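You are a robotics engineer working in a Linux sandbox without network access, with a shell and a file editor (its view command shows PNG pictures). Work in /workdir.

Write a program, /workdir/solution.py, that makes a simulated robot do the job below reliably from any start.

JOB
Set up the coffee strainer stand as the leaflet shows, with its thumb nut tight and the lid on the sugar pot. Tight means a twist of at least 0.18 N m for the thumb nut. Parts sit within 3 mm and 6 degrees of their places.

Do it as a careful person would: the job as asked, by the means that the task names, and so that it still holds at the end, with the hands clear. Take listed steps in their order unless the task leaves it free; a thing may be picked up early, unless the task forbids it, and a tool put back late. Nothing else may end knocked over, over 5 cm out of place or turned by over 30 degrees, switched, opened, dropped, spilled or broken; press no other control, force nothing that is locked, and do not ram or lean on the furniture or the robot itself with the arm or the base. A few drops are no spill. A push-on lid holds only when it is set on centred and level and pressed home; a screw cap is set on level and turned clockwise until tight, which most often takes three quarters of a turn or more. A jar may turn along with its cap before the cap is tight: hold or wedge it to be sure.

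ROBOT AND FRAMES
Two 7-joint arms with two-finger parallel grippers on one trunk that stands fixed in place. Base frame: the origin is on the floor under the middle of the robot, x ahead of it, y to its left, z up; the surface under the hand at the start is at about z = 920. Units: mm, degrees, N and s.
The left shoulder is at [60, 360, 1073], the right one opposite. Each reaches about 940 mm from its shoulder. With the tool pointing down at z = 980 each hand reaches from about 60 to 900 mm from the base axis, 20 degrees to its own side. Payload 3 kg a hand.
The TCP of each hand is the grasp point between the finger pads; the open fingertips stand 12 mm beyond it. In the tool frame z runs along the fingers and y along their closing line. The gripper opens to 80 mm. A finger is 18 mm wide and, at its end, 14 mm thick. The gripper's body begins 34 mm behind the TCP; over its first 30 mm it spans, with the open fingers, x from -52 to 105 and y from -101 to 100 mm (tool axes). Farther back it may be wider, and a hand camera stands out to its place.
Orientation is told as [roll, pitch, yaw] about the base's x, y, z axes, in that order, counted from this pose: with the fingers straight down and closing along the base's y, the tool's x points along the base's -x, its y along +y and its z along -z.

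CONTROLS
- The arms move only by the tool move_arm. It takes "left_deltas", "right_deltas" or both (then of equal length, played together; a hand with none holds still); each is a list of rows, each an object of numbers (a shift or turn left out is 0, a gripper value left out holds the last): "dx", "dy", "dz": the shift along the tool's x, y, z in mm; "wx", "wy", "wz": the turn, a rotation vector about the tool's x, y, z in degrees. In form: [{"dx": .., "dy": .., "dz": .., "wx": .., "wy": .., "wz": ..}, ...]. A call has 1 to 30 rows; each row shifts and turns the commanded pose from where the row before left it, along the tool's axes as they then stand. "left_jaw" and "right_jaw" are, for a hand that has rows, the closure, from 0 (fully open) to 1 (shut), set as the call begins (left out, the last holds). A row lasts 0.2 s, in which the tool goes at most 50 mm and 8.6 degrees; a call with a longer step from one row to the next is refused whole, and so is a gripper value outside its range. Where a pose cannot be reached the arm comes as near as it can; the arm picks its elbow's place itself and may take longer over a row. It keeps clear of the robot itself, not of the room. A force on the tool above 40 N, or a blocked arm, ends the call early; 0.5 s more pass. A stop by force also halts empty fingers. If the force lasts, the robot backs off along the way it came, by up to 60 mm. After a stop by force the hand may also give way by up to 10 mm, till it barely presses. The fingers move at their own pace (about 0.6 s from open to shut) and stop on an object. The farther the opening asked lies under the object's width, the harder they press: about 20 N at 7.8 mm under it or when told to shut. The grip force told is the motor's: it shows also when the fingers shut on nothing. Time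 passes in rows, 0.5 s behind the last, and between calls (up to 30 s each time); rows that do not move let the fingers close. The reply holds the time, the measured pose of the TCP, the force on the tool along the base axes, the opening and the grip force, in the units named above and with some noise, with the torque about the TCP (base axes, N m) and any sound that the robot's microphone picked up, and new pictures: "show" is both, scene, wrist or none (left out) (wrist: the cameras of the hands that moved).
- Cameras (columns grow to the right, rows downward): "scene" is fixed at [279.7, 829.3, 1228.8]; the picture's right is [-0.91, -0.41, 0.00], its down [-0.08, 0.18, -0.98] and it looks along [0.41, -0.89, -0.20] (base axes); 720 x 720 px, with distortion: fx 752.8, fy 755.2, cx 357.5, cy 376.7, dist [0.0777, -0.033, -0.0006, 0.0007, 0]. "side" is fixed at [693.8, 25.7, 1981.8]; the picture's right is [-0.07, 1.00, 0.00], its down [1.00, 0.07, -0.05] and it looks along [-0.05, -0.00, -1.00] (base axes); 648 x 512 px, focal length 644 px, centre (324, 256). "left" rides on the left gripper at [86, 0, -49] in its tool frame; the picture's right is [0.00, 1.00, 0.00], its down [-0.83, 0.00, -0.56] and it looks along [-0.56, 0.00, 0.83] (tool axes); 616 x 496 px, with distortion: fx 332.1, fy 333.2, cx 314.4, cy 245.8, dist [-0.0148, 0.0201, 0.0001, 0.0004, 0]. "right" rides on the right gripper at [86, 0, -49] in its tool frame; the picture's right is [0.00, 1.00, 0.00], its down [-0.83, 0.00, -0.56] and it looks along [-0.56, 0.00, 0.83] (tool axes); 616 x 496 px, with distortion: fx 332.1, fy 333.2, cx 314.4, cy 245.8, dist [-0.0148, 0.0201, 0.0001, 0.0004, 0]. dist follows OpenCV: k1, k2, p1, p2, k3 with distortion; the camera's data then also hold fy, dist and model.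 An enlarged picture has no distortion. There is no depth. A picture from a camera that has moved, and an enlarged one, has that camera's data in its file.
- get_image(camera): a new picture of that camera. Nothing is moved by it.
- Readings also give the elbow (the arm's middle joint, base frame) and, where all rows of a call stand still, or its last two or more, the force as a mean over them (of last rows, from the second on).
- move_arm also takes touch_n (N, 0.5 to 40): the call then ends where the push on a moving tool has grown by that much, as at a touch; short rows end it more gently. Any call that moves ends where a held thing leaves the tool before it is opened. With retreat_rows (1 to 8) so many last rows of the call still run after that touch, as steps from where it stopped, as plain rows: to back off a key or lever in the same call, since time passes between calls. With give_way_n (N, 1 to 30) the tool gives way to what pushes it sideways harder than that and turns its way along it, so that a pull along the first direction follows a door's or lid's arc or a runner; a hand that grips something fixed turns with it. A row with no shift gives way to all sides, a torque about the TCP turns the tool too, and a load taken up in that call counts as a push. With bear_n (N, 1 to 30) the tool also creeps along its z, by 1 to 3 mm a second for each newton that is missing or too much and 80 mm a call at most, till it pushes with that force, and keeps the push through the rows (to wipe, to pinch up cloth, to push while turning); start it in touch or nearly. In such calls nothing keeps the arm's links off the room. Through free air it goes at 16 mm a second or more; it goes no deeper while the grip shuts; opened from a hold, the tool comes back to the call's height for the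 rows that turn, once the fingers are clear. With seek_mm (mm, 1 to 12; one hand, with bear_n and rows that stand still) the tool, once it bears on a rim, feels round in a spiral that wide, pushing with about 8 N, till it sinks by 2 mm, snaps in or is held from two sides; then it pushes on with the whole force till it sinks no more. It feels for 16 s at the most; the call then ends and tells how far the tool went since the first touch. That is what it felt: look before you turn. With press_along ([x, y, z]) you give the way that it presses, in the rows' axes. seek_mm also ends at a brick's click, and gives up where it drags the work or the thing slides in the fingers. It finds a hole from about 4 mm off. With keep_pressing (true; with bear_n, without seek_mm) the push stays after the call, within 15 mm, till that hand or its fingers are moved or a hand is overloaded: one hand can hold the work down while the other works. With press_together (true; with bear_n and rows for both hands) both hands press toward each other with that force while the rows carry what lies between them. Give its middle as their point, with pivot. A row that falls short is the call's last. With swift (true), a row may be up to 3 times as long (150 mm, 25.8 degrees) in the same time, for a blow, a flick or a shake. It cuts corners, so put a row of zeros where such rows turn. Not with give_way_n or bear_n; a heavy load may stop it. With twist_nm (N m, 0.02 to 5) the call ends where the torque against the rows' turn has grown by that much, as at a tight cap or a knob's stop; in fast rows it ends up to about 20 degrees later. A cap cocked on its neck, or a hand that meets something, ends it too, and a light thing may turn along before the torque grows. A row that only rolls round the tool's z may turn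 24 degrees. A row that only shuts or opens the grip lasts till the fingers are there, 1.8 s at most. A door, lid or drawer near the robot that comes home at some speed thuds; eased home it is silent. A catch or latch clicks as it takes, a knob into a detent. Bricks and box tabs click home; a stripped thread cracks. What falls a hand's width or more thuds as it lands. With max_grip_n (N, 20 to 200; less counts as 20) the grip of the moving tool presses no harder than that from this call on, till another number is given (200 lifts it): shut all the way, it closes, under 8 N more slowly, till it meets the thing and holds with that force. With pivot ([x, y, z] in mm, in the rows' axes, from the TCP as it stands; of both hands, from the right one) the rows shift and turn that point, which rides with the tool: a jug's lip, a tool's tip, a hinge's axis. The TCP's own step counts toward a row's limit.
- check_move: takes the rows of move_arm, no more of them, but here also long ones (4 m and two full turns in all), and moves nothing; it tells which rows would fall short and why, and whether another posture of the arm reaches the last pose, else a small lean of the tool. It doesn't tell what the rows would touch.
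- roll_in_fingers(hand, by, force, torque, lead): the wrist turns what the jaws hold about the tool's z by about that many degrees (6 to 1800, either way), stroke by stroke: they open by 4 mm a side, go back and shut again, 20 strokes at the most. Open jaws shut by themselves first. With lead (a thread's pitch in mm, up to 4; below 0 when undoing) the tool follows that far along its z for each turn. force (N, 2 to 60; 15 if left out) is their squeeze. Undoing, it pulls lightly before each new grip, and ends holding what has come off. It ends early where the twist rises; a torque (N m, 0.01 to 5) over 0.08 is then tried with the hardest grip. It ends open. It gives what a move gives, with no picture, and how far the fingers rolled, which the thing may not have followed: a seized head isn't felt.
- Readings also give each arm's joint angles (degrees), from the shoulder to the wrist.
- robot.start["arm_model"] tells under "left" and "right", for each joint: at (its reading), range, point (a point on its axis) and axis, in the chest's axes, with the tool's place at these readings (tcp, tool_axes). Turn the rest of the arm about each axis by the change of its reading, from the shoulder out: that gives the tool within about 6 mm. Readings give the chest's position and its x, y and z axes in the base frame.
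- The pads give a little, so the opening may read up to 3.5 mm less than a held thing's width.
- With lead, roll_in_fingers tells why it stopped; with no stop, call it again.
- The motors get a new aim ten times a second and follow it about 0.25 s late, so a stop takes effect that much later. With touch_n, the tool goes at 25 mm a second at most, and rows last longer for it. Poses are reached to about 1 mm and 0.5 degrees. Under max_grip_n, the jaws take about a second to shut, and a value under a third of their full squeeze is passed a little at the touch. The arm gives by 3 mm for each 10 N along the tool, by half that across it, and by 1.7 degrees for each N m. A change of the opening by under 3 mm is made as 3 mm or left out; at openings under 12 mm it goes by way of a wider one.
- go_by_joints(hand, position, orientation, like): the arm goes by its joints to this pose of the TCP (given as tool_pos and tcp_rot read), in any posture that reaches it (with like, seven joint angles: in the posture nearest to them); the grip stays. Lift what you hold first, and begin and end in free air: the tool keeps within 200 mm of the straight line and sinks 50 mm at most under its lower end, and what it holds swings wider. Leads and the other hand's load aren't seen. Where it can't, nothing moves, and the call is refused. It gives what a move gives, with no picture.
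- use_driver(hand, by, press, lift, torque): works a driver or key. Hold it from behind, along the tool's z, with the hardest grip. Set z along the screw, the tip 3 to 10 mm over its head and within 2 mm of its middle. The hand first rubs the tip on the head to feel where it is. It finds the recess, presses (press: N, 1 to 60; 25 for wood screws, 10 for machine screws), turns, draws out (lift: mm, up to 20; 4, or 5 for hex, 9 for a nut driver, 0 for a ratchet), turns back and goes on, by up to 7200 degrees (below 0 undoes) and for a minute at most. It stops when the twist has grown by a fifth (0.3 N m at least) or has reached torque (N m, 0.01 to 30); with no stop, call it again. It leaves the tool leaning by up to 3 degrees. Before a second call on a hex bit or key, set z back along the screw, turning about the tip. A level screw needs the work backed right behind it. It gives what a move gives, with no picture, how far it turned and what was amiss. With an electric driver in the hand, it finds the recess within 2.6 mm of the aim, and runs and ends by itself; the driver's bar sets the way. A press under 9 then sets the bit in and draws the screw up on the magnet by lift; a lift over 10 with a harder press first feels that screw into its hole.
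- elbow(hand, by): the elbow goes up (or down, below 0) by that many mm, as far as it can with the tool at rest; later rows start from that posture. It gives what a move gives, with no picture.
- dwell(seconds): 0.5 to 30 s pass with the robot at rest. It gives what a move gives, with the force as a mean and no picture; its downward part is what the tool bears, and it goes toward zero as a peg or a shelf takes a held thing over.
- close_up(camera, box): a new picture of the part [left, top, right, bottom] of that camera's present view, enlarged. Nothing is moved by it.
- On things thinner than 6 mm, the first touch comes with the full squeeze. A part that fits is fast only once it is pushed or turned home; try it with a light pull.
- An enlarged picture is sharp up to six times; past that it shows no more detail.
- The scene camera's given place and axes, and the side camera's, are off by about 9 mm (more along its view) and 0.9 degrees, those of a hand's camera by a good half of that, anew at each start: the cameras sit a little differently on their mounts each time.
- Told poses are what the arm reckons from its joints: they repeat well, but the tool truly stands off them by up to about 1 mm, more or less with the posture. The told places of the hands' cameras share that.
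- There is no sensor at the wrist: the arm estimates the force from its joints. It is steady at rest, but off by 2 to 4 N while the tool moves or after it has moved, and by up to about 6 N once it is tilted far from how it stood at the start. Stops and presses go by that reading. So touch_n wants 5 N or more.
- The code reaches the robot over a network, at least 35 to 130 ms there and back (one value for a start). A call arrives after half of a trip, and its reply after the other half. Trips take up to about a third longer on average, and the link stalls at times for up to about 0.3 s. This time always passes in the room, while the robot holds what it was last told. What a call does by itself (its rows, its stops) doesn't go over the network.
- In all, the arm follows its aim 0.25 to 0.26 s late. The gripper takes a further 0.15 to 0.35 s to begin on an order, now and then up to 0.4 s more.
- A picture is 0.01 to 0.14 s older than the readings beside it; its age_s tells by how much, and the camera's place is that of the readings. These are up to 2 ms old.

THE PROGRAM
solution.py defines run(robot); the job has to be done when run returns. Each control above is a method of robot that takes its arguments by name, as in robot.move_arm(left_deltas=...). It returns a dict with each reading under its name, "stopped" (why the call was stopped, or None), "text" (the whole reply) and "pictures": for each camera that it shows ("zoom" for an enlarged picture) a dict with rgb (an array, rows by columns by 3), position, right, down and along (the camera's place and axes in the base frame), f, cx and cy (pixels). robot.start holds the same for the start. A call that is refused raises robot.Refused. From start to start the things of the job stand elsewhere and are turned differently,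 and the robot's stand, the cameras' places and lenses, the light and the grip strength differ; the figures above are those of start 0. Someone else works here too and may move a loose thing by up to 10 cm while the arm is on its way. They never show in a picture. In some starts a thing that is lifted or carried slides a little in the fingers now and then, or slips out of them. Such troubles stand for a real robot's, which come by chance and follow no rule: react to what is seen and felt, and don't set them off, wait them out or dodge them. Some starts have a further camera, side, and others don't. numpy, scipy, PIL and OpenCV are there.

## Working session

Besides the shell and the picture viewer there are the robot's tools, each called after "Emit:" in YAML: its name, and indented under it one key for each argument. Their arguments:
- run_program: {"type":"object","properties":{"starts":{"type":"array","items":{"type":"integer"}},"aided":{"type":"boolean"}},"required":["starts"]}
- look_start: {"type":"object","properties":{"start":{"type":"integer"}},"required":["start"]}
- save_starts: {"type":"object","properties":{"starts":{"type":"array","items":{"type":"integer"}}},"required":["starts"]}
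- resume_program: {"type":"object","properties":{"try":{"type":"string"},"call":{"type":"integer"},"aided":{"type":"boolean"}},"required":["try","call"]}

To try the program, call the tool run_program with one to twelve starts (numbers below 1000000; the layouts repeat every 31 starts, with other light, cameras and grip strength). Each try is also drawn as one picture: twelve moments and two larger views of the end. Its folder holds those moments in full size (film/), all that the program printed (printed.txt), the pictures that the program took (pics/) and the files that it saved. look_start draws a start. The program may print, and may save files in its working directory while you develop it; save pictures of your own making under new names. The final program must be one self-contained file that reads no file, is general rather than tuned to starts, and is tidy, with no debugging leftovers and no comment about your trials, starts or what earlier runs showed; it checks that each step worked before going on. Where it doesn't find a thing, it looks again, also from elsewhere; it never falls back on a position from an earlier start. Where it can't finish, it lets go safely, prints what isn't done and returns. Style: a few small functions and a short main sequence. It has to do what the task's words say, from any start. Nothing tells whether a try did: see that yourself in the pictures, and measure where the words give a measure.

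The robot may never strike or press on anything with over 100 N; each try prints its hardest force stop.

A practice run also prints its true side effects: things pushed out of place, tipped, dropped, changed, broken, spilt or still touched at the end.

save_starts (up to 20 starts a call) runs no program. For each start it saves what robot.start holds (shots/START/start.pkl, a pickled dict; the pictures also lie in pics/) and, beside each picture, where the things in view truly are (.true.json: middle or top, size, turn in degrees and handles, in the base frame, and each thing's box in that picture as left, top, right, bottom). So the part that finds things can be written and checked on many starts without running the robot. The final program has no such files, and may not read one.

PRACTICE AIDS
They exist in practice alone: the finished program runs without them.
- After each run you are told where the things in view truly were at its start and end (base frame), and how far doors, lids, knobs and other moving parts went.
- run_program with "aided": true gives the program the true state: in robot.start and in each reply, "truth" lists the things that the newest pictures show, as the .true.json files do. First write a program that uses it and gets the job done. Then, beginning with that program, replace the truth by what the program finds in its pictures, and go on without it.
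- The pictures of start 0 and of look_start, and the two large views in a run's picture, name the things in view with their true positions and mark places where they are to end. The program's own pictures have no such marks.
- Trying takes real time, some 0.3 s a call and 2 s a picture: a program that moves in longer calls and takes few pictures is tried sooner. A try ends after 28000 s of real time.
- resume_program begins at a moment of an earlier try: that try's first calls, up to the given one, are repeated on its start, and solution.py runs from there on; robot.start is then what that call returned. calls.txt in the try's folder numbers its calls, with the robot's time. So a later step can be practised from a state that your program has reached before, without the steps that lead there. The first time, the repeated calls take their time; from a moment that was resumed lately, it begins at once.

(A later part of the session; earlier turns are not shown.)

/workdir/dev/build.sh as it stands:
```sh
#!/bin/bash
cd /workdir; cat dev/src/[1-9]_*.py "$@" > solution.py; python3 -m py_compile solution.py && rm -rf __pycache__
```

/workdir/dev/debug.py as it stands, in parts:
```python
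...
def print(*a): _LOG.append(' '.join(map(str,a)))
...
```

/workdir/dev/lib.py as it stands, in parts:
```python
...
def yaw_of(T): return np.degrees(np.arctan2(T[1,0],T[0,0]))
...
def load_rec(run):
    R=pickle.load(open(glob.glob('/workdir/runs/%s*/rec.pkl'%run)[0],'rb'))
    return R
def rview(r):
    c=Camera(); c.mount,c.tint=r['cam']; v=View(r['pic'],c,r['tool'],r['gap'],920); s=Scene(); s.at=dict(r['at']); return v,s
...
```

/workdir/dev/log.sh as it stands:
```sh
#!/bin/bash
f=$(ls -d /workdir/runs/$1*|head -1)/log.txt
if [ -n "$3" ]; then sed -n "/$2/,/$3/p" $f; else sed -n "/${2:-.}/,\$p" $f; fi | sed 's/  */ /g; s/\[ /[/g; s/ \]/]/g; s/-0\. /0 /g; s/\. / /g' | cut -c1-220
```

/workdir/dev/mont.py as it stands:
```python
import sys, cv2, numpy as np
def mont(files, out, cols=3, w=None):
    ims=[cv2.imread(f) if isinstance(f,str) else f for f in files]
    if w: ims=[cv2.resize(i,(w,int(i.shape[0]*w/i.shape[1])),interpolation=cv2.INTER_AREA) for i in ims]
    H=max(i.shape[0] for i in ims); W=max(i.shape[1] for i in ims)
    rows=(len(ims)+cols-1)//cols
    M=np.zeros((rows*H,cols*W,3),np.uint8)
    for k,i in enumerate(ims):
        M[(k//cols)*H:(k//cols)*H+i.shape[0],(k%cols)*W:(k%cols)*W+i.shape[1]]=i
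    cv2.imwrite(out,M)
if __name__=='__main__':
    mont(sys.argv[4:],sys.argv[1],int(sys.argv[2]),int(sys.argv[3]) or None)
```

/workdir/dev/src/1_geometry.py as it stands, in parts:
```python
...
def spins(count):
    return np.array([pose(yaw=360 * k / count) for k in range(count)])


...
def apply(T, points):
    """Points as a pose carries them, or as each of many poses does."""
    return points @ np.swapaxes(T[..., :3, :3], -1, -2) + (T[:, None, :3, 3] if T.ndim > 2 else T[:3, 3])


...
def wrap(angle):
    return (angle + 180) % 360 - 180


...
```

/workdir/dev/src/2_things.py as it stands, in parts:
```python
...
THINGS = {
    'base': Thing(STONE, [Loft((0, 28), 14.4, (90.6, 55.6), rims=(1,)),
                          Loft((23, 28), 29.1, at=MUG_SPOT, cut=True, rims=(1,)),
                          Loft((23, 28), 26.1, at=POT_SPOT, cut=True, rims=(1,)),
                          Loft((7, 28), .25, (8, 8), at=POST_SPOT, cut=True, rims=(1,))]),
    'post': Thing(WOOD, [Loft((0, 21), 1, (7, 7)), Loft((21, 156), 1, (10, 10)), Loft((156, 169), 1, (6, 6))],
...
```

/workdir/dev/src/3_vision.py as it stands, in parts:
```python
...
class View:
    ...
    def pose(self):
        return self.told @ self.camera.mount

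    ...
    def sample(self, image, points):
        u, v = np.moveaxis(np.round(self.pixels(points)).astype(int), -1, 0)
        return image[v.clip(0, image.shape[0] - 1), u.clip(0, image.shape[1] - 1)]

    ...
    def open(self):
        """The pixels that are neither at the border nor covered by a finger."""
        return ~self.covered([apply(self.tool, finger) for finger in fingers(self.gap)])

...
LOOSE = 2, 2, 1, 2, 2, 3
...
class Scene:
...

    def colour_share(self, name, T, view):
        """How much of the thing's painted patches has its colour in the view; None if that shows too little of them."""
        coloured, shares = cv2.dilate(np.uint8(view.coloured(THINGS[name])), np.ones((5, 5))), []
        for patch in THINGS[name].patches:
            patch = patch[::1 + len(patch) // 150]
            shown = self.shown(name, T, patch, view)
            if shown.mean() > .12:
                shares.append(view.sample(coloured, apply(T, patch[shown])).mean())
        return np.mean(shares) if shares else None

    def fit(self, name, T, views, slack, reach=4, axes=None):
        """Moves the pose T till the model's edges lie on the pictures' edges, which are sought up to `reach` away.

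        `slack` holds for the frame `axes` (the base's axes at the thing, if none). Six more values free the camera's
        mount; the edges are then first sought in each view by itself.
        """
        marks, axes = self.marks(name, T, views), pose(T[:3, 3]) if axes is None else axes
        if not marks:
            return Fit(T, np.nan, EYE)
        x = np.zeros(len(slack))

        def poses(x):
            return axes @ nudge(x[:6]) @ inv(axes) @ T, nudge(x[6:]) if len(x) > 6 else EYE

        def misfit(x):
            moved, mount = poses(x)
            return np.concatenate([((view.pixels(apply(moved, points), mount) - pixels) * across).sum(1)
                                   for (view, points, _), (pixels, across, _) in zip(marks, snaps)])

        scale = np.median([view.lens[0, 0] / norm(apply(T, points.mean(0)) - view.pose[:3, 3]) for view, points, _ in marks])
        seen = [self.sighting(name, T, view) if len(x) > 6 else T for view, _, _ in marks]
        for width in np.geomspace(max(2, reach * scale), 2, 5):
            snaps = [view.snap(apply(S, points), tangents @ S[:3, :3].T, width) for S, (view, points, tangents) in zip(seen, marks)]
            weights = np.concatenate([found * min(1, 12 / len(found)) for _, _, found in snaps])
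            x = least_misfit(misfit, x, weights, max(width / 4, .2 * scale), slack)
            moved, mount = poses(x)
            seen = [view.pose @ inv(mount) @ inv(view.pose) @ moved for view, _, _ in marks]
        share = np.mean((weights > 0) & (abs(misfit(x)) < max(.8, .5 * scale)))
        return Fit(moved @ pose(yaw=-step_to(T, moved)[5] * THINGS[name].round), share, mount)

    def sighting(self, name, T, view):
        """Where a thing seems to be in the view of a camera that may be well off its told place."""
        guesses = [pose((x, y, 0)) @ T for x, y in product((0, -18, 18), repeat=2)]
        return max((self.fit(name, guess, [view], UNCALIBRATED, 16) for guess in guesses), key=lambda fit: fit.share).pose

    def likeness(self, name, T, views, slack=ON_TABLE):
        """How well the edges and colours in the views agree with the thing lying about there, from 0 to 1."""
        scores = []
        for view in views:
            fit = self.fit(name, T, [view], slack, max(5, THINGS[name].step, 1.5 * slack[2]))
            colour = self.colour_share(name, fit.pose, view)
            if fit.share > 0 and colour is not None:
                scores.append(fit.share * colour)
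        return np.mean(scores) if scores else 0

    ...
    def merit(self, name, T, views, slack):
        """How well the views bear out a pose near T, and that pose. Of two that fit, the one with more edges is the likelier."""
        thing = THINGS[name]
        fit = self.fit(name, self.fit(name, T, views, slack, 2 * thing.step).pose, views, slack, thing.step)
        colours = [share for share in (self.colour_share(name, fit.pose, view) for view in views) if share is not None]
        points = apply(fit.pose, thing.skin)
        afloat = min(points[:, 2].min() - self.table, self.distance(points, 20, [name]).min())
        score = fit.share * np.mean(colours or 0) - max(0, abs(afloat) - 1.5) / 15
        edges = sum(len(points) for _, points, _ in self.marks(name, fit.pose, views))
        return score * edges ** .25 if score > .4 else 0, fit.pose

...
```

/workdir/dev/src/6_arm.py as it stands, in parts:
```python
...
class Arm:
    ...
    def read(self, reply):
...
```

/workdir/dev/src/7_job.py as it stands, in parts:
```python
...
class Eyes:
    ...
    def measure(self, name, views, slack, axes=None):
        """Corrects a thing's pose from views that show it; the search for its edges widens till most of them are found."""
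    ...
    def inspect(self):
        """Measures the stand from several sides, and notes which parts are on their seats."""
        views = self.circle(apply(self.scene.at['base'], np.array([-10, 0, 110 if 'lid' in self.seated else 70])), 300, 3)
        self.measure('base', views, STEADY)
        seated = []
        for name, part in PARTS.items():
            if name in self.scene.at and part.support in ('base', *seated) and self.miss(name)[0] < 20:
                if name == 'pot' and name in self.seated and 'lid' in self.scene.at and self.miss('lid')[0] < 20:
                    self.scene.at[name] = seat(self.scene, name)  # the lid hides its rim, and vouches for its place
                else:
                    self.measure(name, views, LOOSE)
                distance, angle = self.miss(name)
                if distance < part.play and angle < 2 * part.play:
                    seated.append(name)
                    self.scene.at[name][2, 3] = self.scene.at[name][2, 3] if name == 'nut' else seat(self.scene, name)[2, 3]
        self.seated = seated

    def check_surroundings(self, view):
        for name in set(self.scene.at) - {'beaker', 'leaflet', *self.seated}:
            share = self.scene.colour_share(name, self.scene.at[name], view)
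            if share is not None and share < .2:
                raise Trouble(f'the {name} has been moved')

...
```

```bash
cd /workdir; cp -r dev/src dev/src_v3; PYTHONPATH=dev python3 - <<'E'
import re
p='dev/src/3_vision.py'; s=open(p).read()
old=s[s.index("    def colour_share(self"):s.index("    def fit(self")]
new='''    def colour_share(self, name, T, views):
        """How much of the thing's painted patches has its colour in the views; nan if they show too little of them."""
        shares = []
        for view in views:
            coloured = cv2.dilate(np.uint8(view.coloured(THINGS[name])), np.ones((5, 5)))
            for patch in THINGS[name].patches:
                patch = patch[::1 + len(patch) // 150]
                shown = self.shown(name, T, patch, view)
                if shown.mean() > .12:
                    shares.append(view.sample(coloured, apply(T, patch[shown])).mean())
        return np.mean(shares or np.nan)

'''
s=s.replace(old,new)
old='''            colour = self.colour_share(name, fit.pose, view)
            if fit.share > 0 and colour is not None:
'''
new='''            colour = self.colour_share(name, fit.pose, [view])
            if fit.share > 0 and colour >= 0:
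'''
assert old in s; s=s.replace(old,new)
old='''        colours = [share for share in (self.colour_share(name, fit.pose, view) for view in views) if share is not None]
'''
assert old in s; s=s.replace(old,'')
old="fit.share * np.mean(colours or 0) -"
assert old in s; s=s.replace(old,"fit.share * self.colour_share(name, fit.pose, views) -")
old='''    def sighting(self'''
new='''    def find_handle(self, name, views):
        """Notes which way a thing's handle points. Colour decides, as one edge of a thin handle may be taken for the other."""
        def colour(T):
            return np.nan_to_num(self.colour_share(name, T, views))

        guesses = [self.at[name], *sorted(self.at[name] @ spins(72), key=colour)[-4:]]
        self.at[name] = max((self.fit(name, T, views, LOOSE, 3) for T in guesses), key=lambda fit: fit.share * colour(fit.pose)).pose

    def sighting(self'''
s=s.replace(old,new)
open(p,'w').write(s)
p='dev/src/7_job.py'; s=open(p).read()
old='''            share = self.scene.colour_share(name, self.scene.at[name], view)
            if share is not None and share < .2:
'''
new='''            if self.scene.colour_share(name, self.scene.at[name], [view]) < .2:
'''
assert old in s; s=s.replace(old,new)
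old='''                    self.measure(name, views, LOOSE)
'''
new='''                    self.measure(name, views, LOOSE)
                if name in ('mug', 'strainer'):
                    self.scene.find_handle(name, views)
'''
assert old in s; s=s.replace(old,new)
open(p,'w').write(s)
E
grep -n colour_share dev/src/*.py dev/*.py | cut -c1-150
cat > /tmp/a.py <<'E'
exec(open('/workdir/dev/lib.py').read())
import sys
rows=[]; rng=np.random.default_rng(int(sys.argv[1]))
for d in sorted(glob.glob('/workdir/runs/0[34][09]_*'))[int(sys.argv[1])::2]:
    if not os.path.exists(d+'/rec.pkl'): continue
    R=pickle.load(open(d+'/rec.pkl','rb')); out=[]; ni={'mug':0,'strainer':0}
    for k,r in enumerate(R):
        for f in r['fits']:
            n=f[0]; t=r['truth'].get(n)
            if n in ni and t and t['tilt']<5 and tuple(f[3])==LOOSE:
                ni[n]+=1
                if ni[n] not in (1,7): continue
                v,s=rview(r); views=[rview(R[j])[0] for j in (k-2,k-1,k)]
                for g in r['fits']: s.at[g[0]]=g[2]
                e=wrap(yaw_of(f[2])-t['yaw']); t0=time.time()
                s.find_handle(n,views); e1=wrap(yaw_of(s.at[n])-t['yaw']); dt=time.time()-t0
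                p=rng.choice([-1,1])*rng.choice([rng.uniform(4,11),rng.uniform(10,180)])
                s.at[n]=s.fit(n,f[2]@pose(yaw=p),views,LOOSE,3).pose
                e2=wrap(yaw_of(s.at[n])-t['yaw']); s.find_handle(n,views); e3=wrap(yaw_of(s.at[n])-t['yaw'])
                rows.append((n=='mug',e,e1,e2,e3,dt,d[-11:],k))
pickle.dump(rows,open('/tmp/mug%s.pkl'%sys.argv[1],'wb'))
E
export OMP_NUM_THREADS=1; (timeout 550 python3 /tmp/a.py 0 & timeout 550 python3 /tmp/a.py 1; wait); python3 - <<'E'
import pickle,numpy as np
rows=pickle.load(open('/tmp/mug0.pkl','rb'))+pickle.load(open('/tmp/mug1.pkl','rb'))
A=np.array([r[:6] for r in rows],float)
for m in (0,1):
    B=A[A[:,0]==m]; print(m,len(B),B[:,5].mean())
    for c in range(1,5): print(np.percentile(B[:,c],[0,10,50,90,100]).round(1))
for r in rows:
    if max(abs(r[1]),abs(r[2]),abs(r[4]))>2: print(np.round(r[:6],2).tolist(),*r[6:])
E
```

```text
dev/src/3_vision.py:173:    def colour_share(self, name, T, views):
dev/src/3_vision.py:218:            return np.nan_to_num(self.colour_share(name, T, views))
dev/src/3_vision.py:233:            colour = self.colour_share(name, fit.pose, [view])
dev/src/3_vision.py:305:        score = fit.share * self.colour_share(name, fit.pose, views) - max(0, abs(afloat) - 1.5) / 15
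dev/src/7_job.py:227:            if self.scene.colour_share(name, self.scene.at[name], [view]) < .2:
0 27 3.213115409568504
[-0.8 -0.7 -0.2  0.3  0.7]
[-0.9 -0.6 -0.2  0.4  0.8]
[-179.3 -116.2   -5.9  115.7  149.3]
[-0.8 -0.6 -0.1  0.4  0.8]
1 60 5.70966420173645
[-0.9 -0.5  0.   0.6  8.3]
[-3.4 -0.9 -0.1  0.6  1. ]
[-173.7 -111.    -1.2  105.3  148.3]
[-2.3 -0.8 -0.1  0.6  1.6]
[1.0, 0.27, 0.09, -34.19, -2.12, 6.11] 030_start45 43
[1.0, -0.77, -2.18, 8.92, -2.27, 6.57] 030_start48 111
[1.0, -0.67, -3.45, -108.48, -1.09, 6.09] 039_start78 115
[1.0, 8.33, -0.25, -66.31, 0.39, 5.03] 040_start88 33
[1.0, 7.65, 0.16, -0.31, -0.19, 4.06] 040_start88 91
```

```bash
cd /workdir; python3 - <<'E'
p='dev/src/3_vision.py'; s=open(p).read()
old=s[s.index("        guesses = [self.at[name], *sorted"):s.index("    def sighting")]
new='''        if colour(self.at[name]) < .88:
            guesses = [self.at[name], *sorted(self.at[name] @ spins(72), key=colour)[-4:]]
            fits = [self.fit(name, T, views, LOOSE, 3) for T in guesses]
            self.at[name] = max(fits, key=lambda fit: fit.share * colour(fit.pose)).pose

'''
s=s.replace(old,new); open(p,'w').write(s)
E
dev/build.sh dev/debug.py; cat dev/t_settle.py | head -30; awk 'length>130' dev/src/*.py | wc -l;  awk 'length>120' dev/src/*.py | wc -l; python3 -m pyflakes --version
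```

```text
exec(open('/workdir/dev/t_chain.py').read().split("if __name__")[0])
import re
for d in sorted(sum((glob.glob('runs/'+p+'*') for p in sys.argv[1].split(',')),[])):
    if not os.path.exists(d+'/log.txt'): continue
    L=re.findall(r'settle ([a-z ]+) \[([\d, ]+)\] (\w+)',open(d+'/log.txt').read())[:int(sys.argv[2]) if len(sys.argv)>2 else 4]
    if L: R=load_rec(d[5:])
    for n,ks,ok in L:
        ks=eval('[%s]'%ks); V=[rview(R[k])[0] for k in ks]; s=rview(R[ks[0]])[1]; s.at.pop(n,None)
        t=[R[k]['truth'][n] for k in ks if n in R[k]['truth']]
        if not t: print(d[5:],n,ks[0],'not in view'); continue
        t=t[0]; t0=time.time(); sp=s.spots(n,V)
        if not sp: print(d[5:],n,ks[0],'no spot'); continue
        p=min(sp,key=lambda p:norm(p-t['centre']))
        r=s.settle(n,p,V)
        print(d[5:],n,ks[0],ok,'spot',round(norm(p-t['centre'])),r,*((np.round(apply(s.at[n],np.array(MID[n],float))-t['centre'],1),round(np.degrees(np.arccos(s.at[n][2,2])))) if r else ()),t['tilt'],'%.0fs'%(time.time()-t0),flush=True)
5
52
python3.13: No module named pyflakes
```

Emit:
run_program:
  starts: [88,91,92,93,94,95,96,97,98,99]
  aided: true

```text
start 88: the program ran to its end; ended at 1453 s after 793 calls; force stops 0; side effects: none; picture: runs/041_start88/film.png
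truly, at the start (base frame, mm): soapstone base middle [718.0, 13.0, 934.0], turned -89.0 degrees; square post middle [582.0, 31.0, 931.0], turned 88.0 degrees; enamel mug middle [673.0, 376.0, 949.0], turned -51.0 degrees; sugar pot middle [558.0, -279.0, 943.0], turned 41.0 degrees; sugar pot lid middle [441.0, -65.0, 934.0], turned 64.0 degrees; ring arm middle [751.0, 238.0, 927.0], turned -163.0 degrees; coffee strainer middle [717.0, -224.0, 970.0], turned -63.0 degrees; thumb nut middle [438.0, 27.0, 928.0], turned -116.0 degrees; drip beaker middle [702.0, -194.0, 955.0], turned -103.0 degrees
truly, at the end (base frame, mm): soapstone base middle [718.0, 13.0, 934.0], turned -89.0 degrees; square post middle [763.0, 54.0, 1019.0], turned -87.0 degrees; enamel mug middle [689.0, 64.0, 972.0], turned 111.0 degrees; sugar pot middle [704.0, -48.0, 966.0], turned -33.0 degrees; sugar pot lid middle [704.0, -48.0, 996.0], turned -152.0 degrees; ring arm middle [716.0, 52.0, 1090.0], turned -88.0 degrees; coffee strainer middle [696.0, 16.0, 1076.0], turned -84.0 degrees; thumb nut middle [763.0, 54.0, 1105.0], turned 165.0 degrees

[157] lid slipped ; lid v53 e1 t0/0 | [243] ring arm slipped ; ring v80 e1 t0/0 | [292] ring arm slipped ; ring v96 e1 t0/0 | [338] ring arm slipped ; ring v111 e2 t0/0 | twist 0.24
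post [0,-1,0] t1 | mug [-1,0,0] t0 y0 | pot [1,0,0] t0 | lid [1,0,0] t0 | ring [1,-1,0] t1 y1 | nut [0,-1,0] t1 | stra [2,2,0] t1 y5 cpu 165 s, 168 pictures

start 91: the program ran to its end; ended at 1452 s after 675 calls; force stops 0; side effects: none; picture: runs/041_start91/film.png
truly, at the start (base frame, mm): soapstone base middle [687.0, 19.0, 934.0], turned -89.0 degrees; square post middle [570.0, -34.0, 931.0], turned 80.0 degrees; enamel mug middle [500.0, 259.0, 949.0], turned 173.0 degrees; sugar pot middle [562.0, -186.0, 943.0], turned 64.0 degrees; sugar pot lid middle [704.0, -298.0, 934.0], turned 0.0 degrees; ring arm middle [713.0, 314.0, 927.0], turned -66.0 degrees; coffee strainer middle [720.0, -181.0, 970.0], turned -48.0 degrees; thumb nut middle [427.0, 14.0, 928.0], turned 144.0 degrees; drip beaker middle [697.0, -155.0, 955.0], turned -88.0 degrees
truly, at the end (base frame, mm): soapstone base middle [702.0, 0.0, 934.0], turned -101.0 degrees; square post middle [755.0, 31.0, 1019.0], turned -102.0 degrees; enamel mug middle [684.0, 56.0, 972.0], turned 98.0 degrees; sugar pot middle [675.0, -56.0, 966.0], turned 128.0 degrees; sugar pot lid middle [676.0, -56.0, 996.0], turned 80.0 degrees; ring arm middle [709.0, 39.0, 1090.0], turned -101.0 degrees; coffee strainer middle [681.0, 10.0, 1076.0], turned -100.0 degrees; thumb nut middle [754.0, 31.0, 1105.0], turned -112.0 degrees

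[91] mug slipped ; mug v34 e1 t0/0 | [249] ring arm is not where; ring v81 e1 t0/0 | [428] fingers have no hold on nut | twist 0.40
post [-1,-1,0] t1 | mug [-1,0,0] t0 y-1 | pot [0,-1,0] t0 | lid [0,0,0] t0 | ring [0,-1,0] t1 y0 | nut [0,-2,0] t1 | stra [0,1,0] t1 y1 cpu 136 s, 131 pictures

start 92: the program ran to its end; ended at 1285 s after 721 calls; force stops 0; side effects: none; picture: runs/041_start92/film.png
truly, at the start (base frame, mm): soapstone base middle [771.0, 28.0, 934.0], turned -84.0 degrees; square post middle [636.0, 50.0, 931.0], turned 78.0 degrees; enamel mug middle [626.0, 262.0, 949.0], turned -88.0 degrees; sugar pot middle [562.0, -126.0, 943.0], turned -87.0 degrees; sugar pot lid middle [459.0, -133.0, 934.0], turned 154.0 degrees; ring arm middle [738.0, 262.0, 927.0], turned -150.0 degrees; coffee strainer middle [757.0, -210.0, 970.0], turned -50.0 degrees; thumb nut middle [530.0, 136.0, 928.0], turned -71.0 degrees; drip beaker middle [735.0, -183.0, 955.0], turned -90.0 degrees
truly, at the end (base frame, mm): soapstone base middle [771.0, 28.0, 934.0], turned -84.0 degrees; square post middle [812.0, 73.0, 1019.0], turned -84.0 degrees; enamel mug middle [738.0, 77.0, 972.0], turned 115.0 degrees; sugar pot middle [761.0, -33.0, 966.0], turned 138.0 degrees; sugar pot lid middle [762.0, -33.0, 996.0], turned -75.0 degrees; ring arm middle [765.0, 67.0, 1089.0], turned -84.0 degrees; coffee strainer middle [745.0, 30.0, 1076.0], turned -84.0 degrees; thumb nut middle [811.0, 72.0, 1105.0], turned 60.0 degrees

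[232] nut slipped ; nut v77 e1 t0/0 | twist 0.37
post [0,-2,0] t1 | mug [-1,0,0] t0 y-1 | pot [0,-1,0] t0 | lid [0,0,0] t0 | ring [1,-2,-1] t1 y0 | nut [0,-3,0] t1 | stra [1,-2,0] t1 y0 cpu 84 s, 116 pictures

start 93: the program ran to its end; ended at 1608 s after 787 calls; force stops 0; side effects: none; picture: runs/041_start93/film.png
truly, at the start (base frame, mm): soapstone base middle [678.0, 56.0, 934.0], turned -97.0 degrees; square post middle [568.0, 24.0, 931.0], turned 90.0 degrees; enamel mug middle [595.0, 323.0, 949.0], turned -33.0 degrees; sugar pot middle [536.0, -123.0, 943.0], turned -123.0 degrees; sugar pot lid middle [594.0, -292.0, 934.0], turned -23.0 degrees; ring arm middle [464.0, 3.0, 927.0], turned -136.0 degrees; coffee strainer middle [750.0, -218.0, 970.0], turned -81.0 degrees; thumb nut middle [517.0, 157.0, 928.0], turned -8.0 degrees; drip beaker middle [745.0, -184.0, 955.0], turned -121.0 degrees
truly, at the end (base frame, mm): soapstone base middle [678.0, 56.0, 934.0], turned -97.0 degrees; square post middle [729.0, 90.0, 1019.0], turned -98.0 degrees; enamel mug middle [657.0, 111.0, 972.0], turned 102.0 degrees; sugar pot middle [655.0, -2.0, 966.0], turned 155.0 degrees; sugar pot lid middle [656.0, -2.0, 996.0], turned -30.0 degrees; ring arm middle [682.0, 97.0, 1090.0], turned -99.0 degrees; coffee strainer middle [654.0, 67.0, 1076.0], turned -99.0 degrees; thumb nut middle [728.0, 90.0, 1105.0], turned 151.0 degrees

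[120] mug slipped ; mug v42 e18 t90/90 | [205] mug is not where; mug v69 e2 t180/180; mug v84 e1 t90/90 | [316] mug slipped ; mug v104 e1 t0/0 | [364] mug slipped ; mug v120 e2 t0/0 | twist 0.38
post [0,-1,0] t1 | mug [-1,0,0] t0 y-1 | pot [0,-1,0] t0 | lid [0,0,0] t0 | ring [-1,-1,0] t1 y-2 | nut [0,-2,0] t1 | stra [-2,-1,0] t1 y-2 cpu 245 s, 198 pictures

start 94: the program ran to its end; ended at 1014 s after 581 calls; force stops 0; side effects: none; picture: runs/041_start94/film.png
truly, at the start (base frame, mm): soapstone base middle [724.0, 19.0, 934.0], turned -90.0 degrees; square post middle [544.0, -2.0, 931.0], turned 74.0 degrees; enamel mug middle [501.0, 375.0, 949.0], turned 102.0 degrees; sugar pot middle [592.0, 178.0, 943.0], turned 160.0 degrees; sugar pot lid middle [424.0, -119.0, 934.0], turned 123.0 degrees; ring arm middle [752.0, 260.0, 927.0], turned 174.0 degrees; coffee strainer middle [687.0, -208.0, 970.0], turned -35.0 degrees; thumb nut middle [403.0, 206.0, 928.0], turned -97.0 degrees; drip beaker middle [659.0, -188.0, 955.0], turned -75.0 degrees; coffee stand leaflet middle [966.0, 34.0, 1053.0], turned -86.0 degrees
truly, at the end (base frame, mm): soapstone base middle [724.0, 19.0, 934.0], turned -90.0 degrees; square post middle [771.0, 59.0, 1019.0], turned -89.0 degrees; enamel mug middle [695.0, 70.0, 972.0], turned 111.0 degrees; sugar pot middle [709.0, -41.0, 966.0], turned 97.0 degrees; sugar pot lid middle [709.0, -41.0, 996.0], turned -102.0 degrees; ring arm middle [724.0, 59.0, 1090.0], turned -91.0 degrees; coffee strainer middle [700.0, 26.0, 1076.0], turned -91.0 degrees; thumb nut middle [770.0, 59.0, 1105.0], turned 80.0 degrees

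twist 0.29
post [0,0,0] t0 | mug [0,-1,0] t0 y1 | pot [0,0,0] t0 | lid [0,0,0] t0 | ring [0,0,0] t0 y-1 | nut [0,-1,0] t0 | stra [-2,0,0] t0 y-1 cpu 81 s, 101 pictures

start 95: the program ran to its end; ended at 1168 s after 654 calls; force stops 0; side effects: none; picture: runs/041_start95/film.png
truly, at the start (base frame, mm): soapstone base middle [720.0, 8.0, 934.0], turned -92.0 degrees; square post middle [564.0, 52.0, 931.0], turned 93.0 degrees; enamel mug middle [519.0, 322.0, 949.0], turned -152.0 degrees; sugar pot middle [501.0, 144.0, 943.0], turned -111.0 degrees; sugar pot lid middle [441.0, -76.0, 934.0], turned 130.0 degrees; ring arm middle [684.0, 249.0, 927.0], turned 170.0 degrees; coffee strainer middle [678.0, -220.0, 970.0], turned -61.0 degrees; thumb nut middle [498.0, 35.0, 928.0], turned 153.0 degrees; drip beaker middle [661.0, -189.0, 955.0], turned -101.0 degrees
truly, at the end (base frame, mm): soapstone base middle [720.0, 8.0, 934.0], turned -92.0 degrees; square post middle [768.0, 46.0, 1019.0], turned -90.0 degrees; enamel mug middle [695.0, 61.0, 972.0], turned 106.0 degrees; sugar pot middle [702.0, -51.0, 966.0], turned 172.0 degrees; sugar pot lid middle [703.0, -51.0, 996.0], turned -112.0 degrees; ring arm middle [721.0, 47.0, 1090.0], turned -91.0 degrees; coffee strainer middle [697.0, 13.0, 1076.0], turned -90.0 degrees; thumb nut middle [768.0, 46.0, 1105.0], turned -120.0 degrees

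[205] ring arm slipped ; ring v67 e1 t0/0 | [280] nut is not where; nut v92 e1 t0/0 | twist 0.29
post [0,0,0] t0 | mug [-1,1,0] t0 y-2 | pot [0,-1,0] t0 | lid [0,0,0] t0 | ring [1,0,0] t0 y1 | nut [0,0,0] t0 | stra [1,1,0] t0 y2 cpu 117 s, 138 pictures

start 96: the program ran to its end; ended at 1063 s after 525 calls; force stops 0; side effects: none; picture: runs/041_start96/film.png
truly, at the start (base frame, mm): soapstone base middle [689.0, 74.0, 934.0], turned -93.0 degrees; square post middle [565.0, 2.0, 931.0], turned 84.0 degrees; enamel mug middle [578.0, 265.0, 949.0], turned 9.0 degrees; sugar pot middle [492.0, 65.0, 943.0], turned 120.0 degrees; sugar pot lid middle [564.0, -235.0, 934.0], turned 5.0 degrees; ring arm middle [718.0, 272.0, 927.0], turned 52.0 degrees; coffee strainer middle [729.0, -175.0, 970.0], turned -28.0 degrees; thumb nut middle [572.0, 135.0, 928.0], turned 51.0 degrees; drip beaker middle [698.0, -159.0, 955.0], turned -68.0 degrees
truly, at the end (base frame, mm): soapstone base middle [688.0, 74.0, 934.0], turned -94.0 degrees; square post middle [738.0, 111.0, 1019.0], turned 88.0 degrees; enamel mug middle [663.0, 127.0, 972.0], turned 107.0 degrees; sugar pot middle [670.0, 16.0, 966.0], turned -171.0 degrees; sugar pot lid middle [669.0, 16.0, 996.0], turned -149.0 degrees; ring arm middle [691.0, 114.0, 1090.0], turned -94.0 degrees; coffee strainer middle [666.0, 82.0, 1076.0], turned -94.0 degrees; thumb nut middle [737.0, 111.0, 1105.0], turned -28.0 degrees

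[47] post slipped ; post v21 e0 t90/90 | twist 0.46
post [0,0,0] t0 | mug [0,-1,0] t0 y1 | pot [-1,1,0] t0 | lid [-1,0,0] t0 | ring [0,0,0] t0 y0 | nut [0,-1,0] t0 | stra [-1,1,0] t0 y0 cpu 93 s, 117 pictures

start 97: the program ran to its end; ended at 1206 s after 667 calls; force stops 0; side effects: none; picture: runs/041_start97/film.png
truly, at the start (base frame, mm): soapstone base middle [741.0, 28.0, 934.0], turned -89.0 degrees; square post middle [623.0, -48.0, 931.0], turned 79.0 degrees; enamel mug middle [633.0, 201.0, 949.0], turned -135.0 degrees; sugar pot middle [543.0, 0.0, 943.0], turned 27.0 degrees; sugar pot lid middle [479.0, -75.0, 934.0], turned -85.0 degrees; ring arm middle [762.0, 220.0, 927.0], turned -180.0 degrees; coffee strainer middle [747.0, -200.0, 970.0], turned -73.0 degrees; thumb nut middle [515.0, 244.0, 928.0], turned -57.0 degrees; drip beaker middle [737.0, -167.0, 955.0], turned -113.0 degrees
truly, at the end (base frame, mm): soapstone base middle [741.0, 28.0, 934.0], turned -89.0 degrees; square post middle [787.0, 69.0, 1019.0], turned 0.0 degrees; enamel mug middle [713.0, 79.0, 972.0], turned 110.0 degrees; sugar pot middle [727.0, -32.0, 966.0], turned -167.0 degrees; sugar pot lid middle [727.0, -32.0, 996.0], turned 21.0 degrees; ring arm middle [740.0, 69.0, 1090.0], turned -91.0 degrees; coffee strainer middle [716.0, 35.0, 1076.0], turned -90.0 degrees; thumb nut middle [786.0, 69.0, 1105.0], turned 24.0 degrees

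[37] post is not where; post v19 e2 t90/90 | [259] ring arm slipped ; ring v87 e1 t0/0 | twist 0.21
post [0,0,0] t0 | mug [-1,1,0] t0 y-1 | pot [0,0,0] t0 | lid [0,0,0] t0 | ring [-1,0,0] t0 y-2 | nut [0,-1,0] t0 | stra [-2,-1,0] t0 y-1 cpu 105 s, 130 pictures

start 98: the program ran to its end; ended at 969 s after 543 calls; force stops 0; side effects: none; picture: runs/041_start98/film.png
truly, at the start (base frame, mm): soapstone base middle [744.0, 80.0, 934.0], turned -92.0 degrees; square post middle [628.0, 64.0, 931.0], turned 80.0 degrees; enamel mug middle [562.0, 241.0, 949.0], turned -179.0 degrees; sugar pot middle [547.0, -211.0, 943.0], turned 91.0 degrees; sugar pot lid middle [538.0, -51.0, 934.0], turned -43.0 degrees; ring arm middle [790.0, 278.0, 927.0], turned 171.0 degrees; coffee strainer middle [730.0, -200.0, 970.0], turned -17.0 degrees; thumb nut middle [911.0, 374.0, 928.0], turned -58.0 degrees; drip beaker middle [697.0, -190.0, 955.0], turned -57.0 degrees
truly, at the end (base frame, mm): soapstone base middle [744.0, 80.0, 934.0], turned -92.0 degrees; square post middle [792.0, 119.0, 1019.0], turned -93.0 degrees; enamel mug middle [718.0, 133.0, 972.0], turned 107.0 degrees; sugar pot middle [728.0, 22.0, 966.0], turned 135.0 degrees; sugar pot lid middle [727.0, 22.0, 996.0], turned 121.0 degrees; ring arm middle [744.0, 121.0, 1089.0], turned -93.0 degrees; coffee strainer middle [719.0, 87.0, 1076.0], turned -93.0 degrees; thumb nut middle [790.0, 119.0, 1105.0], turned -101.0 degrees

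twist 0.31
post [-1,0,0] t1 | mug [-1,0,0] t0 y-1 | pot [-1,1,0] t0 | lid [-1,0,0] t0 | ring [-1,-1,-1] t1 y-1 | nut [-1,-2,0] t1 | stra [-1,-1,0] t1 y-1 cpu 67 s, 92 pictures

start 99: the program ran to its end; ended at 1175 s after 653 calls; force stops 0; side effects: none; picture: runs/041_start99/film.png
truly, at the start (base frame, mm): soapstone base middle [738.0, 57.0, 934.0], turned -101.0 degrees; square post middle [614.0, 35.0, 931.0], turned 89.0 degrees; enamel mug middle [496.0, 84.0, 949.0], turned 106.0 degrees; sugar pot middle [636.0, -157.0, 943.0], turned -80.0 degrees; sugar pot lid middle [583.0, -287.0, 934.0], turned -94.0 degrees; ring arm middle [515.0, 239.0, 927.0], turned 103.0 degrees; coffee strainer middle [783.0, -162.0, 970.0], turned -59.0 degrees; thumb nut middle [725.0, 211.0, 928.0], turned 97.0 degrees; drip beaker middle [765.0, -132.0, 955.0], turned -99.0 degrees
truly, at the end (base frame, mm): soapstone base middle [738.0, 57.0, 934.0], turned -101.0 degrees; square post middle [791.0, 88.0, 1019.0], turned 80.0 degrees; enamel mug middle [721.0, 113.0, 972.0], turned 98.0 degrees; sugar pot middle [714.0, 1.0, 966.0], turned 119.0 degrees; sugar pot lid middle [713.0, 2.0, 996.0], turned 151.0 degrees; ring arm middle [745.0, 98.0, 1090.0], turned -102.0 degrees; coffee strainer middle [713.0, 70.0, 1076.0], turned -104.0 degrees; thumb nut middle [791.0, 88.0, 1105.0], turned 162.0 degrees

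[42] post is not where; post v21 e0 t90/90 | twist 0.36
post [-1,-1,0] t0 | mug [-1,1,0] t0 y-1 | pot [0,2,0] t0 | lid [-1,1,0] t0 | ring [-2,-1,0] t0 y-1 | nut [-1,-1,0] t0 | stra [-2,-3,0] t0 y-3 cpu 85 s, 125 pictures
```

```bash
cd /workdir; dev/log.sh 041_start88 'do strainer' | grep -E 'inspect|strainer|do |STOP|aim' | sed 's/ q \[.*//' | cut -c1-200; python3 - <<'E'
exec(open('/workdir/dev/lib.py').read())
R=load_rec('041_start91'); last=None
for k,r in enumerate(R):
    t=r['truth'].get('base')
    if t and (t['centre'],t['yaw'])!=last: last=(t['centre'],t['yaw']); print(k,last)
R=load_rec('041_start88')
for k in range(140,len(R)):
    t=R[k]['truth'].get('strainer'); u=R[k]['truth'].get('ring arm')
    if t: print(k,t['centre'],t['yaw'],t['tilt'],yaw_of(R[k]['at']['strainer']).round(1),u and u['yaw'],yaw_of(R[k]['at']['ring arm']).round(1))
E
```

```text
[1300 s, call 700] do strainer
[1300 s, call 700] carry ('strainer', 'right', 'ring arm', 1.39, [117.0, 0.0, -15.0], [91.0, -0.0, -16.0], [691.0, 52.0, 1095.0])
 v143 strainer [0.83] at [702.4 -193.8 990.2] moved [-0.7 0.7 0 0 0 0.] err [0.9 -0.6 -0.3] tilt 0 0
 v144 strainer [0.86] at [702.1 -194 990.3] moved [-0.3 -0.2 0.1 0 0 0.1] err [0.6 -0.8 -0.2] tilt 0 0
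 v145 strainer [0.94] at [701.9 -193.9 990.3] moved [-0.2 0.1 0 0 0 0.] err [0.5 -0.7 -0.2] tilt 0 0
 v146 strainer [0.86] at [701.6 -193.7 990.5] moved [-0.4 0.2 0.2 0 0 -0.] err [0.1 -0.5 -0.] tilt 0 0
 aim 4 [0.2 0 0.1]
 v147 strainer [0.94] at [702.1 -193.3 1070.6] moved [0 -0.3 0.9 0.5 0.2 0.1] err [-0.6 -0.1 -0.1] tilt 0 0
 v148 strainer [0.4, 0.6, 0.63] at [688.1 50.7 1179.9] moved [-0.8 -0.5 3.2 1.6 0 0.4] err [-3.1 2.9 5.3] tilt 2 7
 v149 strainer [0.57, 0.89] at [691.8 53 1107.9] moved [0.8 0.6 -1.5 -2.8 0 -0.8] err [-2.5 2.6 5.] tilt 3 8
 aim 4 [-0.1 -0.4 0.2]
 call 727 STOP ['stopped in row 12 (right hand): touch'] [691.3, -7.4, 1108.1] [-0.9, 0.3, 1.0] 10.8
 v150 strainer [0.4, 0.96] at [690.2 52.5 1097.4] moved [-0.5 -0.2 0.6 2.4 0 0.8] err [0 -1 0.4] tilt 3 3
 v153* strainer [0.78] at [691.3 53.2 1095.4] moved [0.6 0.4 -0.7 -0.1 -0.1 0.9] err [1.2 -0.2 -0.] tilt 1 2
 inspect {'post': [0.6, 1.8], 'mug': [0.9, 1.1], 'pot': [0.0, 0.0], 'lid': [0.7, 0.0], 'ring arm': [0.5, 0.9], 'nut': [0.3, 1.6], 'strainer': [1.6, 1.1]} 7
[1361 s, call 738] do straighten
 aim 2 [0 -0.2 -0.2]
 aim 4 [0.5 0.1 0.]
 v160* strainer [0.78] at [689.8 52.3 1095.2] moved [-1.7 -1.1 -0.5 -0.6 -1.3 2.6] err [1.2 -0.1 -0.1] tilt 1 2
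 inspect {'post': [0.6, 1.6], 'mug': [0.7, 1.0], 'pot': [0.0, 0.0], 'lid': [0.8, 0.1], 'ring arm': [0.3, 0.8], 'nut': [0.4, 2.5], 'strainer': [0.6, 3.8]} 7
 aim 1 [0 -0.1 0.2]
 aim 4 [-0.1 0.2 -0.1]
 v167* strainer [0.8] at [692.7 50.7 1096.5] moved [0 0 -0.5 -0.3 -0.3 -0.1] err [0.7 0.4 0.] tilt 0 1
 inspect {'post': [0.6, 1.8], 'mug': [0.8, 0.8], 'pot': [0.0, 0.0], 'lid': [0.8, 0.1], 'ring arm': [0.4, 0.8], 'nut': [0.2, 1.9], 'strainer': [0.6, 3.9]} 7
0 ([687.0, 19.0, 934.0], -89.0)
110 ([702.0, 0.0, 934.0], -100.0)
117 ([702.0, 0.0, 934.0], -101.0)
140 [717.0, -224.0, 970.0] -63.0 0 -63.4 -89.0 -88.5
141 [717.0, -224.0, 970.0] -63.0 0 -63.4 -89.0 -88.5
142 [717.0, -224.0, 970.0] -63.0 0 -63.4 -89.0 -88.5
143 [717.0, -224.0, 970.0] -63.0 0 -63.4 -89.0 -88.6
144 [717.0, -224.0, 970.0] -63.0 0 -63.3 -89.0 -88.6
145 [717.0, -224.0, 970.0] -63.0 0 -63.3 -89.0 -88.6
146 [717.0, -224.0, 970.0] -63.0 0 -63.2 -89.0 -88.6
147 [718.0, -224.0, 1050.0] -64.0 0 -63.7 -89.0 -88.6
148 [693.0, 14.0, 1153.0] -90.0 7 -88.2 -89.0 -88.6
149 [695.0, 15.0, 1084.0] -91.0 8 -88.8 -89.0 -88.5
150 [692.0, 20.0, 1075.0] -88.0 3 -88.7 -89.0 -88.4
151 [692.0, 19.0, 1075.0] -88.0 2 -88.4 -89.0 -88.4
152 [692.0, 19.0, 1075.0] -88.0 2 -88.4 -89.0 -88.4
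153 [692.0, 19.0, 1075.0] -88.0 2 -88.4 -89.0 -88.4
154 [692.0, 19.0, 1075.0] -88.0 2 -87.6 -89.0 -88.6
155 [692.0, 19.0, 1075.0] -88.0 2 -87.6 -89.0 -88.9
156 [692.0, 19.0, 1075.0] -88.0 2 -87.6 -89.0 -88.8
157 [692.0, 19.0, 1075.0] -88.0 2 -87.6 -89.0 -88.9
158 [692.0, 18.0, 1075.0] -85.0 2 -87.6 -89.0 -89.0
159 [692.0, 18.0, 1075.0] -85.0 2 -87.6 -89.0 -89.0
160 [692.0, 18.0, 1075.0] -85.0 2 -87.6 -89.0 -89.0
161 [692.0, 18.0, 1075.0] -85.0 2 -85.0 -89.0 -88.8
162 [692.0, 18.0, 1075.0] -85.0 2 -85.0 -89.0 -88.9
163 [692.0, 18.0, 1075.0] -85.0 2 -85.0 -89.0 -88.8
164 [692.0, 18.0, 1075.0] -85.0 2 -85.0 -89.0 -88.9
165 [696.0, 16.0, 1076.0] -84.0 1 -83.6 -88.0 -87.4
166 [696.0, 16.0, 1076.0] -84.0 1 -83.6 -88.0 -87.4
167 [696.0, 16.0, 1076.0] -84.0 1 -83.6 -88.0 -87.4
```

```bash
cd /workdir; dev/log.sh 041_start91 'do nut' 'do strainer' | grep -vE '\* (mug|lid|pot)' | sed 's/ q \[.*//' | cut -c1-180 | tail -42
```

```text
[620 s, call 318] do nut
[620 s, call 318] carry ('nut', 'left', 'post', 0.39, [15.0, 15.0, 0.0], [-179.0, 15.0, -0.0], [733.0, 60.0, 1102.0])
 v99 nut [0.65, 0.65, 0.66] at [428.2 14.1 919.9] moved [0.7 0.7 0 0 0 -0.] err [1.2 0.1 -0.1] tilt 0 0
 v100 nut [0.61, 0.61, 0.58] at [427.8 14.4 919.9] moved [-0.4 0.3 0 0 0 -0.] err [0.8 0.4 -0.1] tilt 0 0
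 v101 nut [0.83] at [427.8 14.4 920.] moved [0 0 0 0 0 0.] err [0.8 0.4 -0.] tilt 0 0
 v102 nut [0.71, 0.71, 0.73] at [427.6 14.6 920.] moved [-0.2 0.2 0 0 0 0.] err [0.6 0.6 -0.] tilt 0 0
 aim 2 [0.3 -0.1 0.2]
 v103 nut [0.68, 0.85] at [429 15.1 947.6] moved [1.4 0.4 -1.1 0.4 -1.6 -0.] err [1.8 1 -1.4] tilt 2 0
[648 s, call 334] put 
 v104 nut [0.76] at [733.4 59.7 1131.2] moved [0.7 0.3 -0.8 0 0.3 -0.] err [-0.6 0.7 -1.8] tilt 0 2
 v104 post [0.88] at [733.8 60.9 926.2] moved [-0.6 0.2 0 0 0 -0.] err [0.1 0.7 -0.8] tilt 0 0
 v105 nut [0.8] at [732.5 61 1114.9] moved [-0.1 -0.1 0.1 0 0.5 0.] err [-0.5 0.9 -2.1] tilt 0 2
 v105 post [0.95] at [733.8 60.8 926.2] moved [0 -0.1 0 0 0 -0.] err [0.1 0.6 -0.8] tilt 0 0
 aim 4 [-0.2 -0.4 0.5]
 v106 nut [0.76] at [732.6 59.9 1101.] moved [0.1 -0.2 0 0 1.7 0.] err [-0.3 0.8 -2.] tilt 1 0
 v109* base [0.92] at [687.9 19.9 919.4] moved [0.1 0.2 0.1 0 0 -0.] err [0.9 0.9 -0.6] tilt 0 0
 v109* post [0.88] at [734.2 60.5 926.5] moved [0.2 -0.5 0.2 -0.2 0.5 -0.7] err [1.2 0.5 -0.5] tilt 0 0
 v109* ring arm [0.8] at [734.8 60.1 1083.] moved [0.3 -0.3 0.5 0 0.5 0.2] err [1.4 1.1 -0.9] tilt 5 5
 v109* nut [0.68, 0.69, 0.69] at [734.4 60.4 1102.4] moved [2 0 0.3 0.9 -0.2 0.] err [1.3 0.2 -0.6] tilt 1 0
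 inspect {'post': [0.2, 0.5], 'mug': [0.5, 0.8], 'pot': [0.0, 0.0], 'lid': [1.2, 0.9], 'ring arm': [0.7, 4.8], 'nut': [0.3, 1.3]} 6
[680 s, call 354] do tighten
 strokes left [0 0 0.] (165, 180)
 !! [934 s, call 428] the fingers have no hold on the nut
Trouble: the fingers have no hold on the nut.
[934 s, call 428] do recover
 call 430 STOP ['left hand out of reach, approached as far as the arm can: row 8 (row 8: the arm is stretched; short by 9.0 mm and 0.0 degrees)'] [734.7, 62.3, 1173.9] [1.2, -0.3, 
 v116* base [0.9] at [703.2 0.5 919.5] moved [-0.6 0.7 -0.3 0 0 -0.2] err [1.2 0.5 -0.5] tilt 0 0
 v116* post [0.93] at [756.5 31.7 926.5] moved [-0.1 0.2 0 -0.1 0 -0.8] err [0.4 0.8 -0.5] tilt 0 0
 v116* ring arm [0.82] at [756.6 31.1 1082.4] moved [0.2 -0.7 -0.1 0 0 1.3] err [1.1 0.2 -0.6] tilt 0 0
 v116* nut [0.3, 0.6, 0.36] at [756.1 31.8 1097.] moved [-0.3 -0.1 -5.5 0.2 2.4 -0.] err [0.4 0.8 0.] tilt 2 0
 inspect {'post': [0.2, 0.6], 'mug': [0.2, 1.3], 'pot': [0.0, 0.0], 'lid': [0.7, 0.4], 'ring arm': [0.8, 2.1], 'nut': [0.3, 2.5]} 6
[987 s, call 450] do tighten
 strokes left [-360 -15 0.] (270, 120)
 twist 0.396 -113.0
The nut withstands a twist of 0.40 N m.
 v119* base [0.91] at [703.4 0.7 919.5] moved [0.1 0.3 -0.1 0 0 -0.2] err [1.4 0.7 -0.5] tilt 0 0
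 v119* post [0.98] at [757 31.7 926.4] moved [0.2 0.1 -0.1 -0.1 -0.1 -1.4] err [0.9 0.8 -0.6] tilt 0 0
 v119* ring arm [0.86] at [757 31.4 1082.3] moved [0.3 -0.5 -0.1 0 0.1 -0.3] err [0.8 0.9 -0.6] tilt 0 0
 v119* nut [0.67, 0.68, 0.68] at [756.7 31.7 1096.6] moved [0 -0.1 0.2 0 0.7 0.] err [0.8 0.7 -0.4] tilt 1 0
 inspect {'post': [0.2, 1.2], 'mug': [0.4, 1.5], 'pot': [0.0, 0.0], 'lid': [0.7, 0.6], 'ring arm': [0.5, 1.1], 'nut': [0.1, 0.8]} 6
[1390 s, call 638] do strainer
```

```bash
cd /workdir; ls runs/041_start91 runs/041_start91/film; sed -n '412,432p' runs/041_start91/calls.txt | cut -c1-260; cat runs/041_start91/printed.txt | cut -c1-300
```

```text
runs/041_start91:
calls.txt
film
film.png
log.txt
pics
printed.txt
rec.pkl
solution.py
state.pkl

runs/041_start91/film:
00_0s.png
01_47s.png
02_100s.png
03_152s.png
04_254s.png
05_366s.png
06_452s.png
07_655s.png
08_904s.png
09_1177s.png
10_1309s.png
11_1452s.png
412 881.6 s move_arm
413 882.4 s move_arm
414 883.5 s move_arm
415 889.2 s move_arm
416 890.4 s move_arm
417 897.0 s move_arm
418 903.5 s move_arm
419 904.3 s move_arm
420 905.4 s move_arm
421 911.0 s move_arm
422 912.2 s move_arm
423 918.7 s move_arm
424 925.3 s move_arm
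425 926.0 s move_arm
426 927.6 s move_arm
427 933.2 s move_arm
428 934.3 s move_arm
429 935.8 s move_arm
430 938.0 s move_arm
431 939.7 s move_arm
432 943.4 s move_arm

[91] mug slipped ; mug v34 e1 t0/0 | [249] ring arm is not where; ring v81 e1 t0/0 | [428] fingers have no hold on nut | twist 0.40
post [-1,-1,0] t1 | mug [-1,0,0] t0 y-1 | pot [0,-1,0] t0 | lid [0,0,0] t0 | ring [0,-1,0] t1 y0 | nut [0,-2,0] t1 | stra [0,1,0] t1 y1 cpu 136 s, 131 pictures
```

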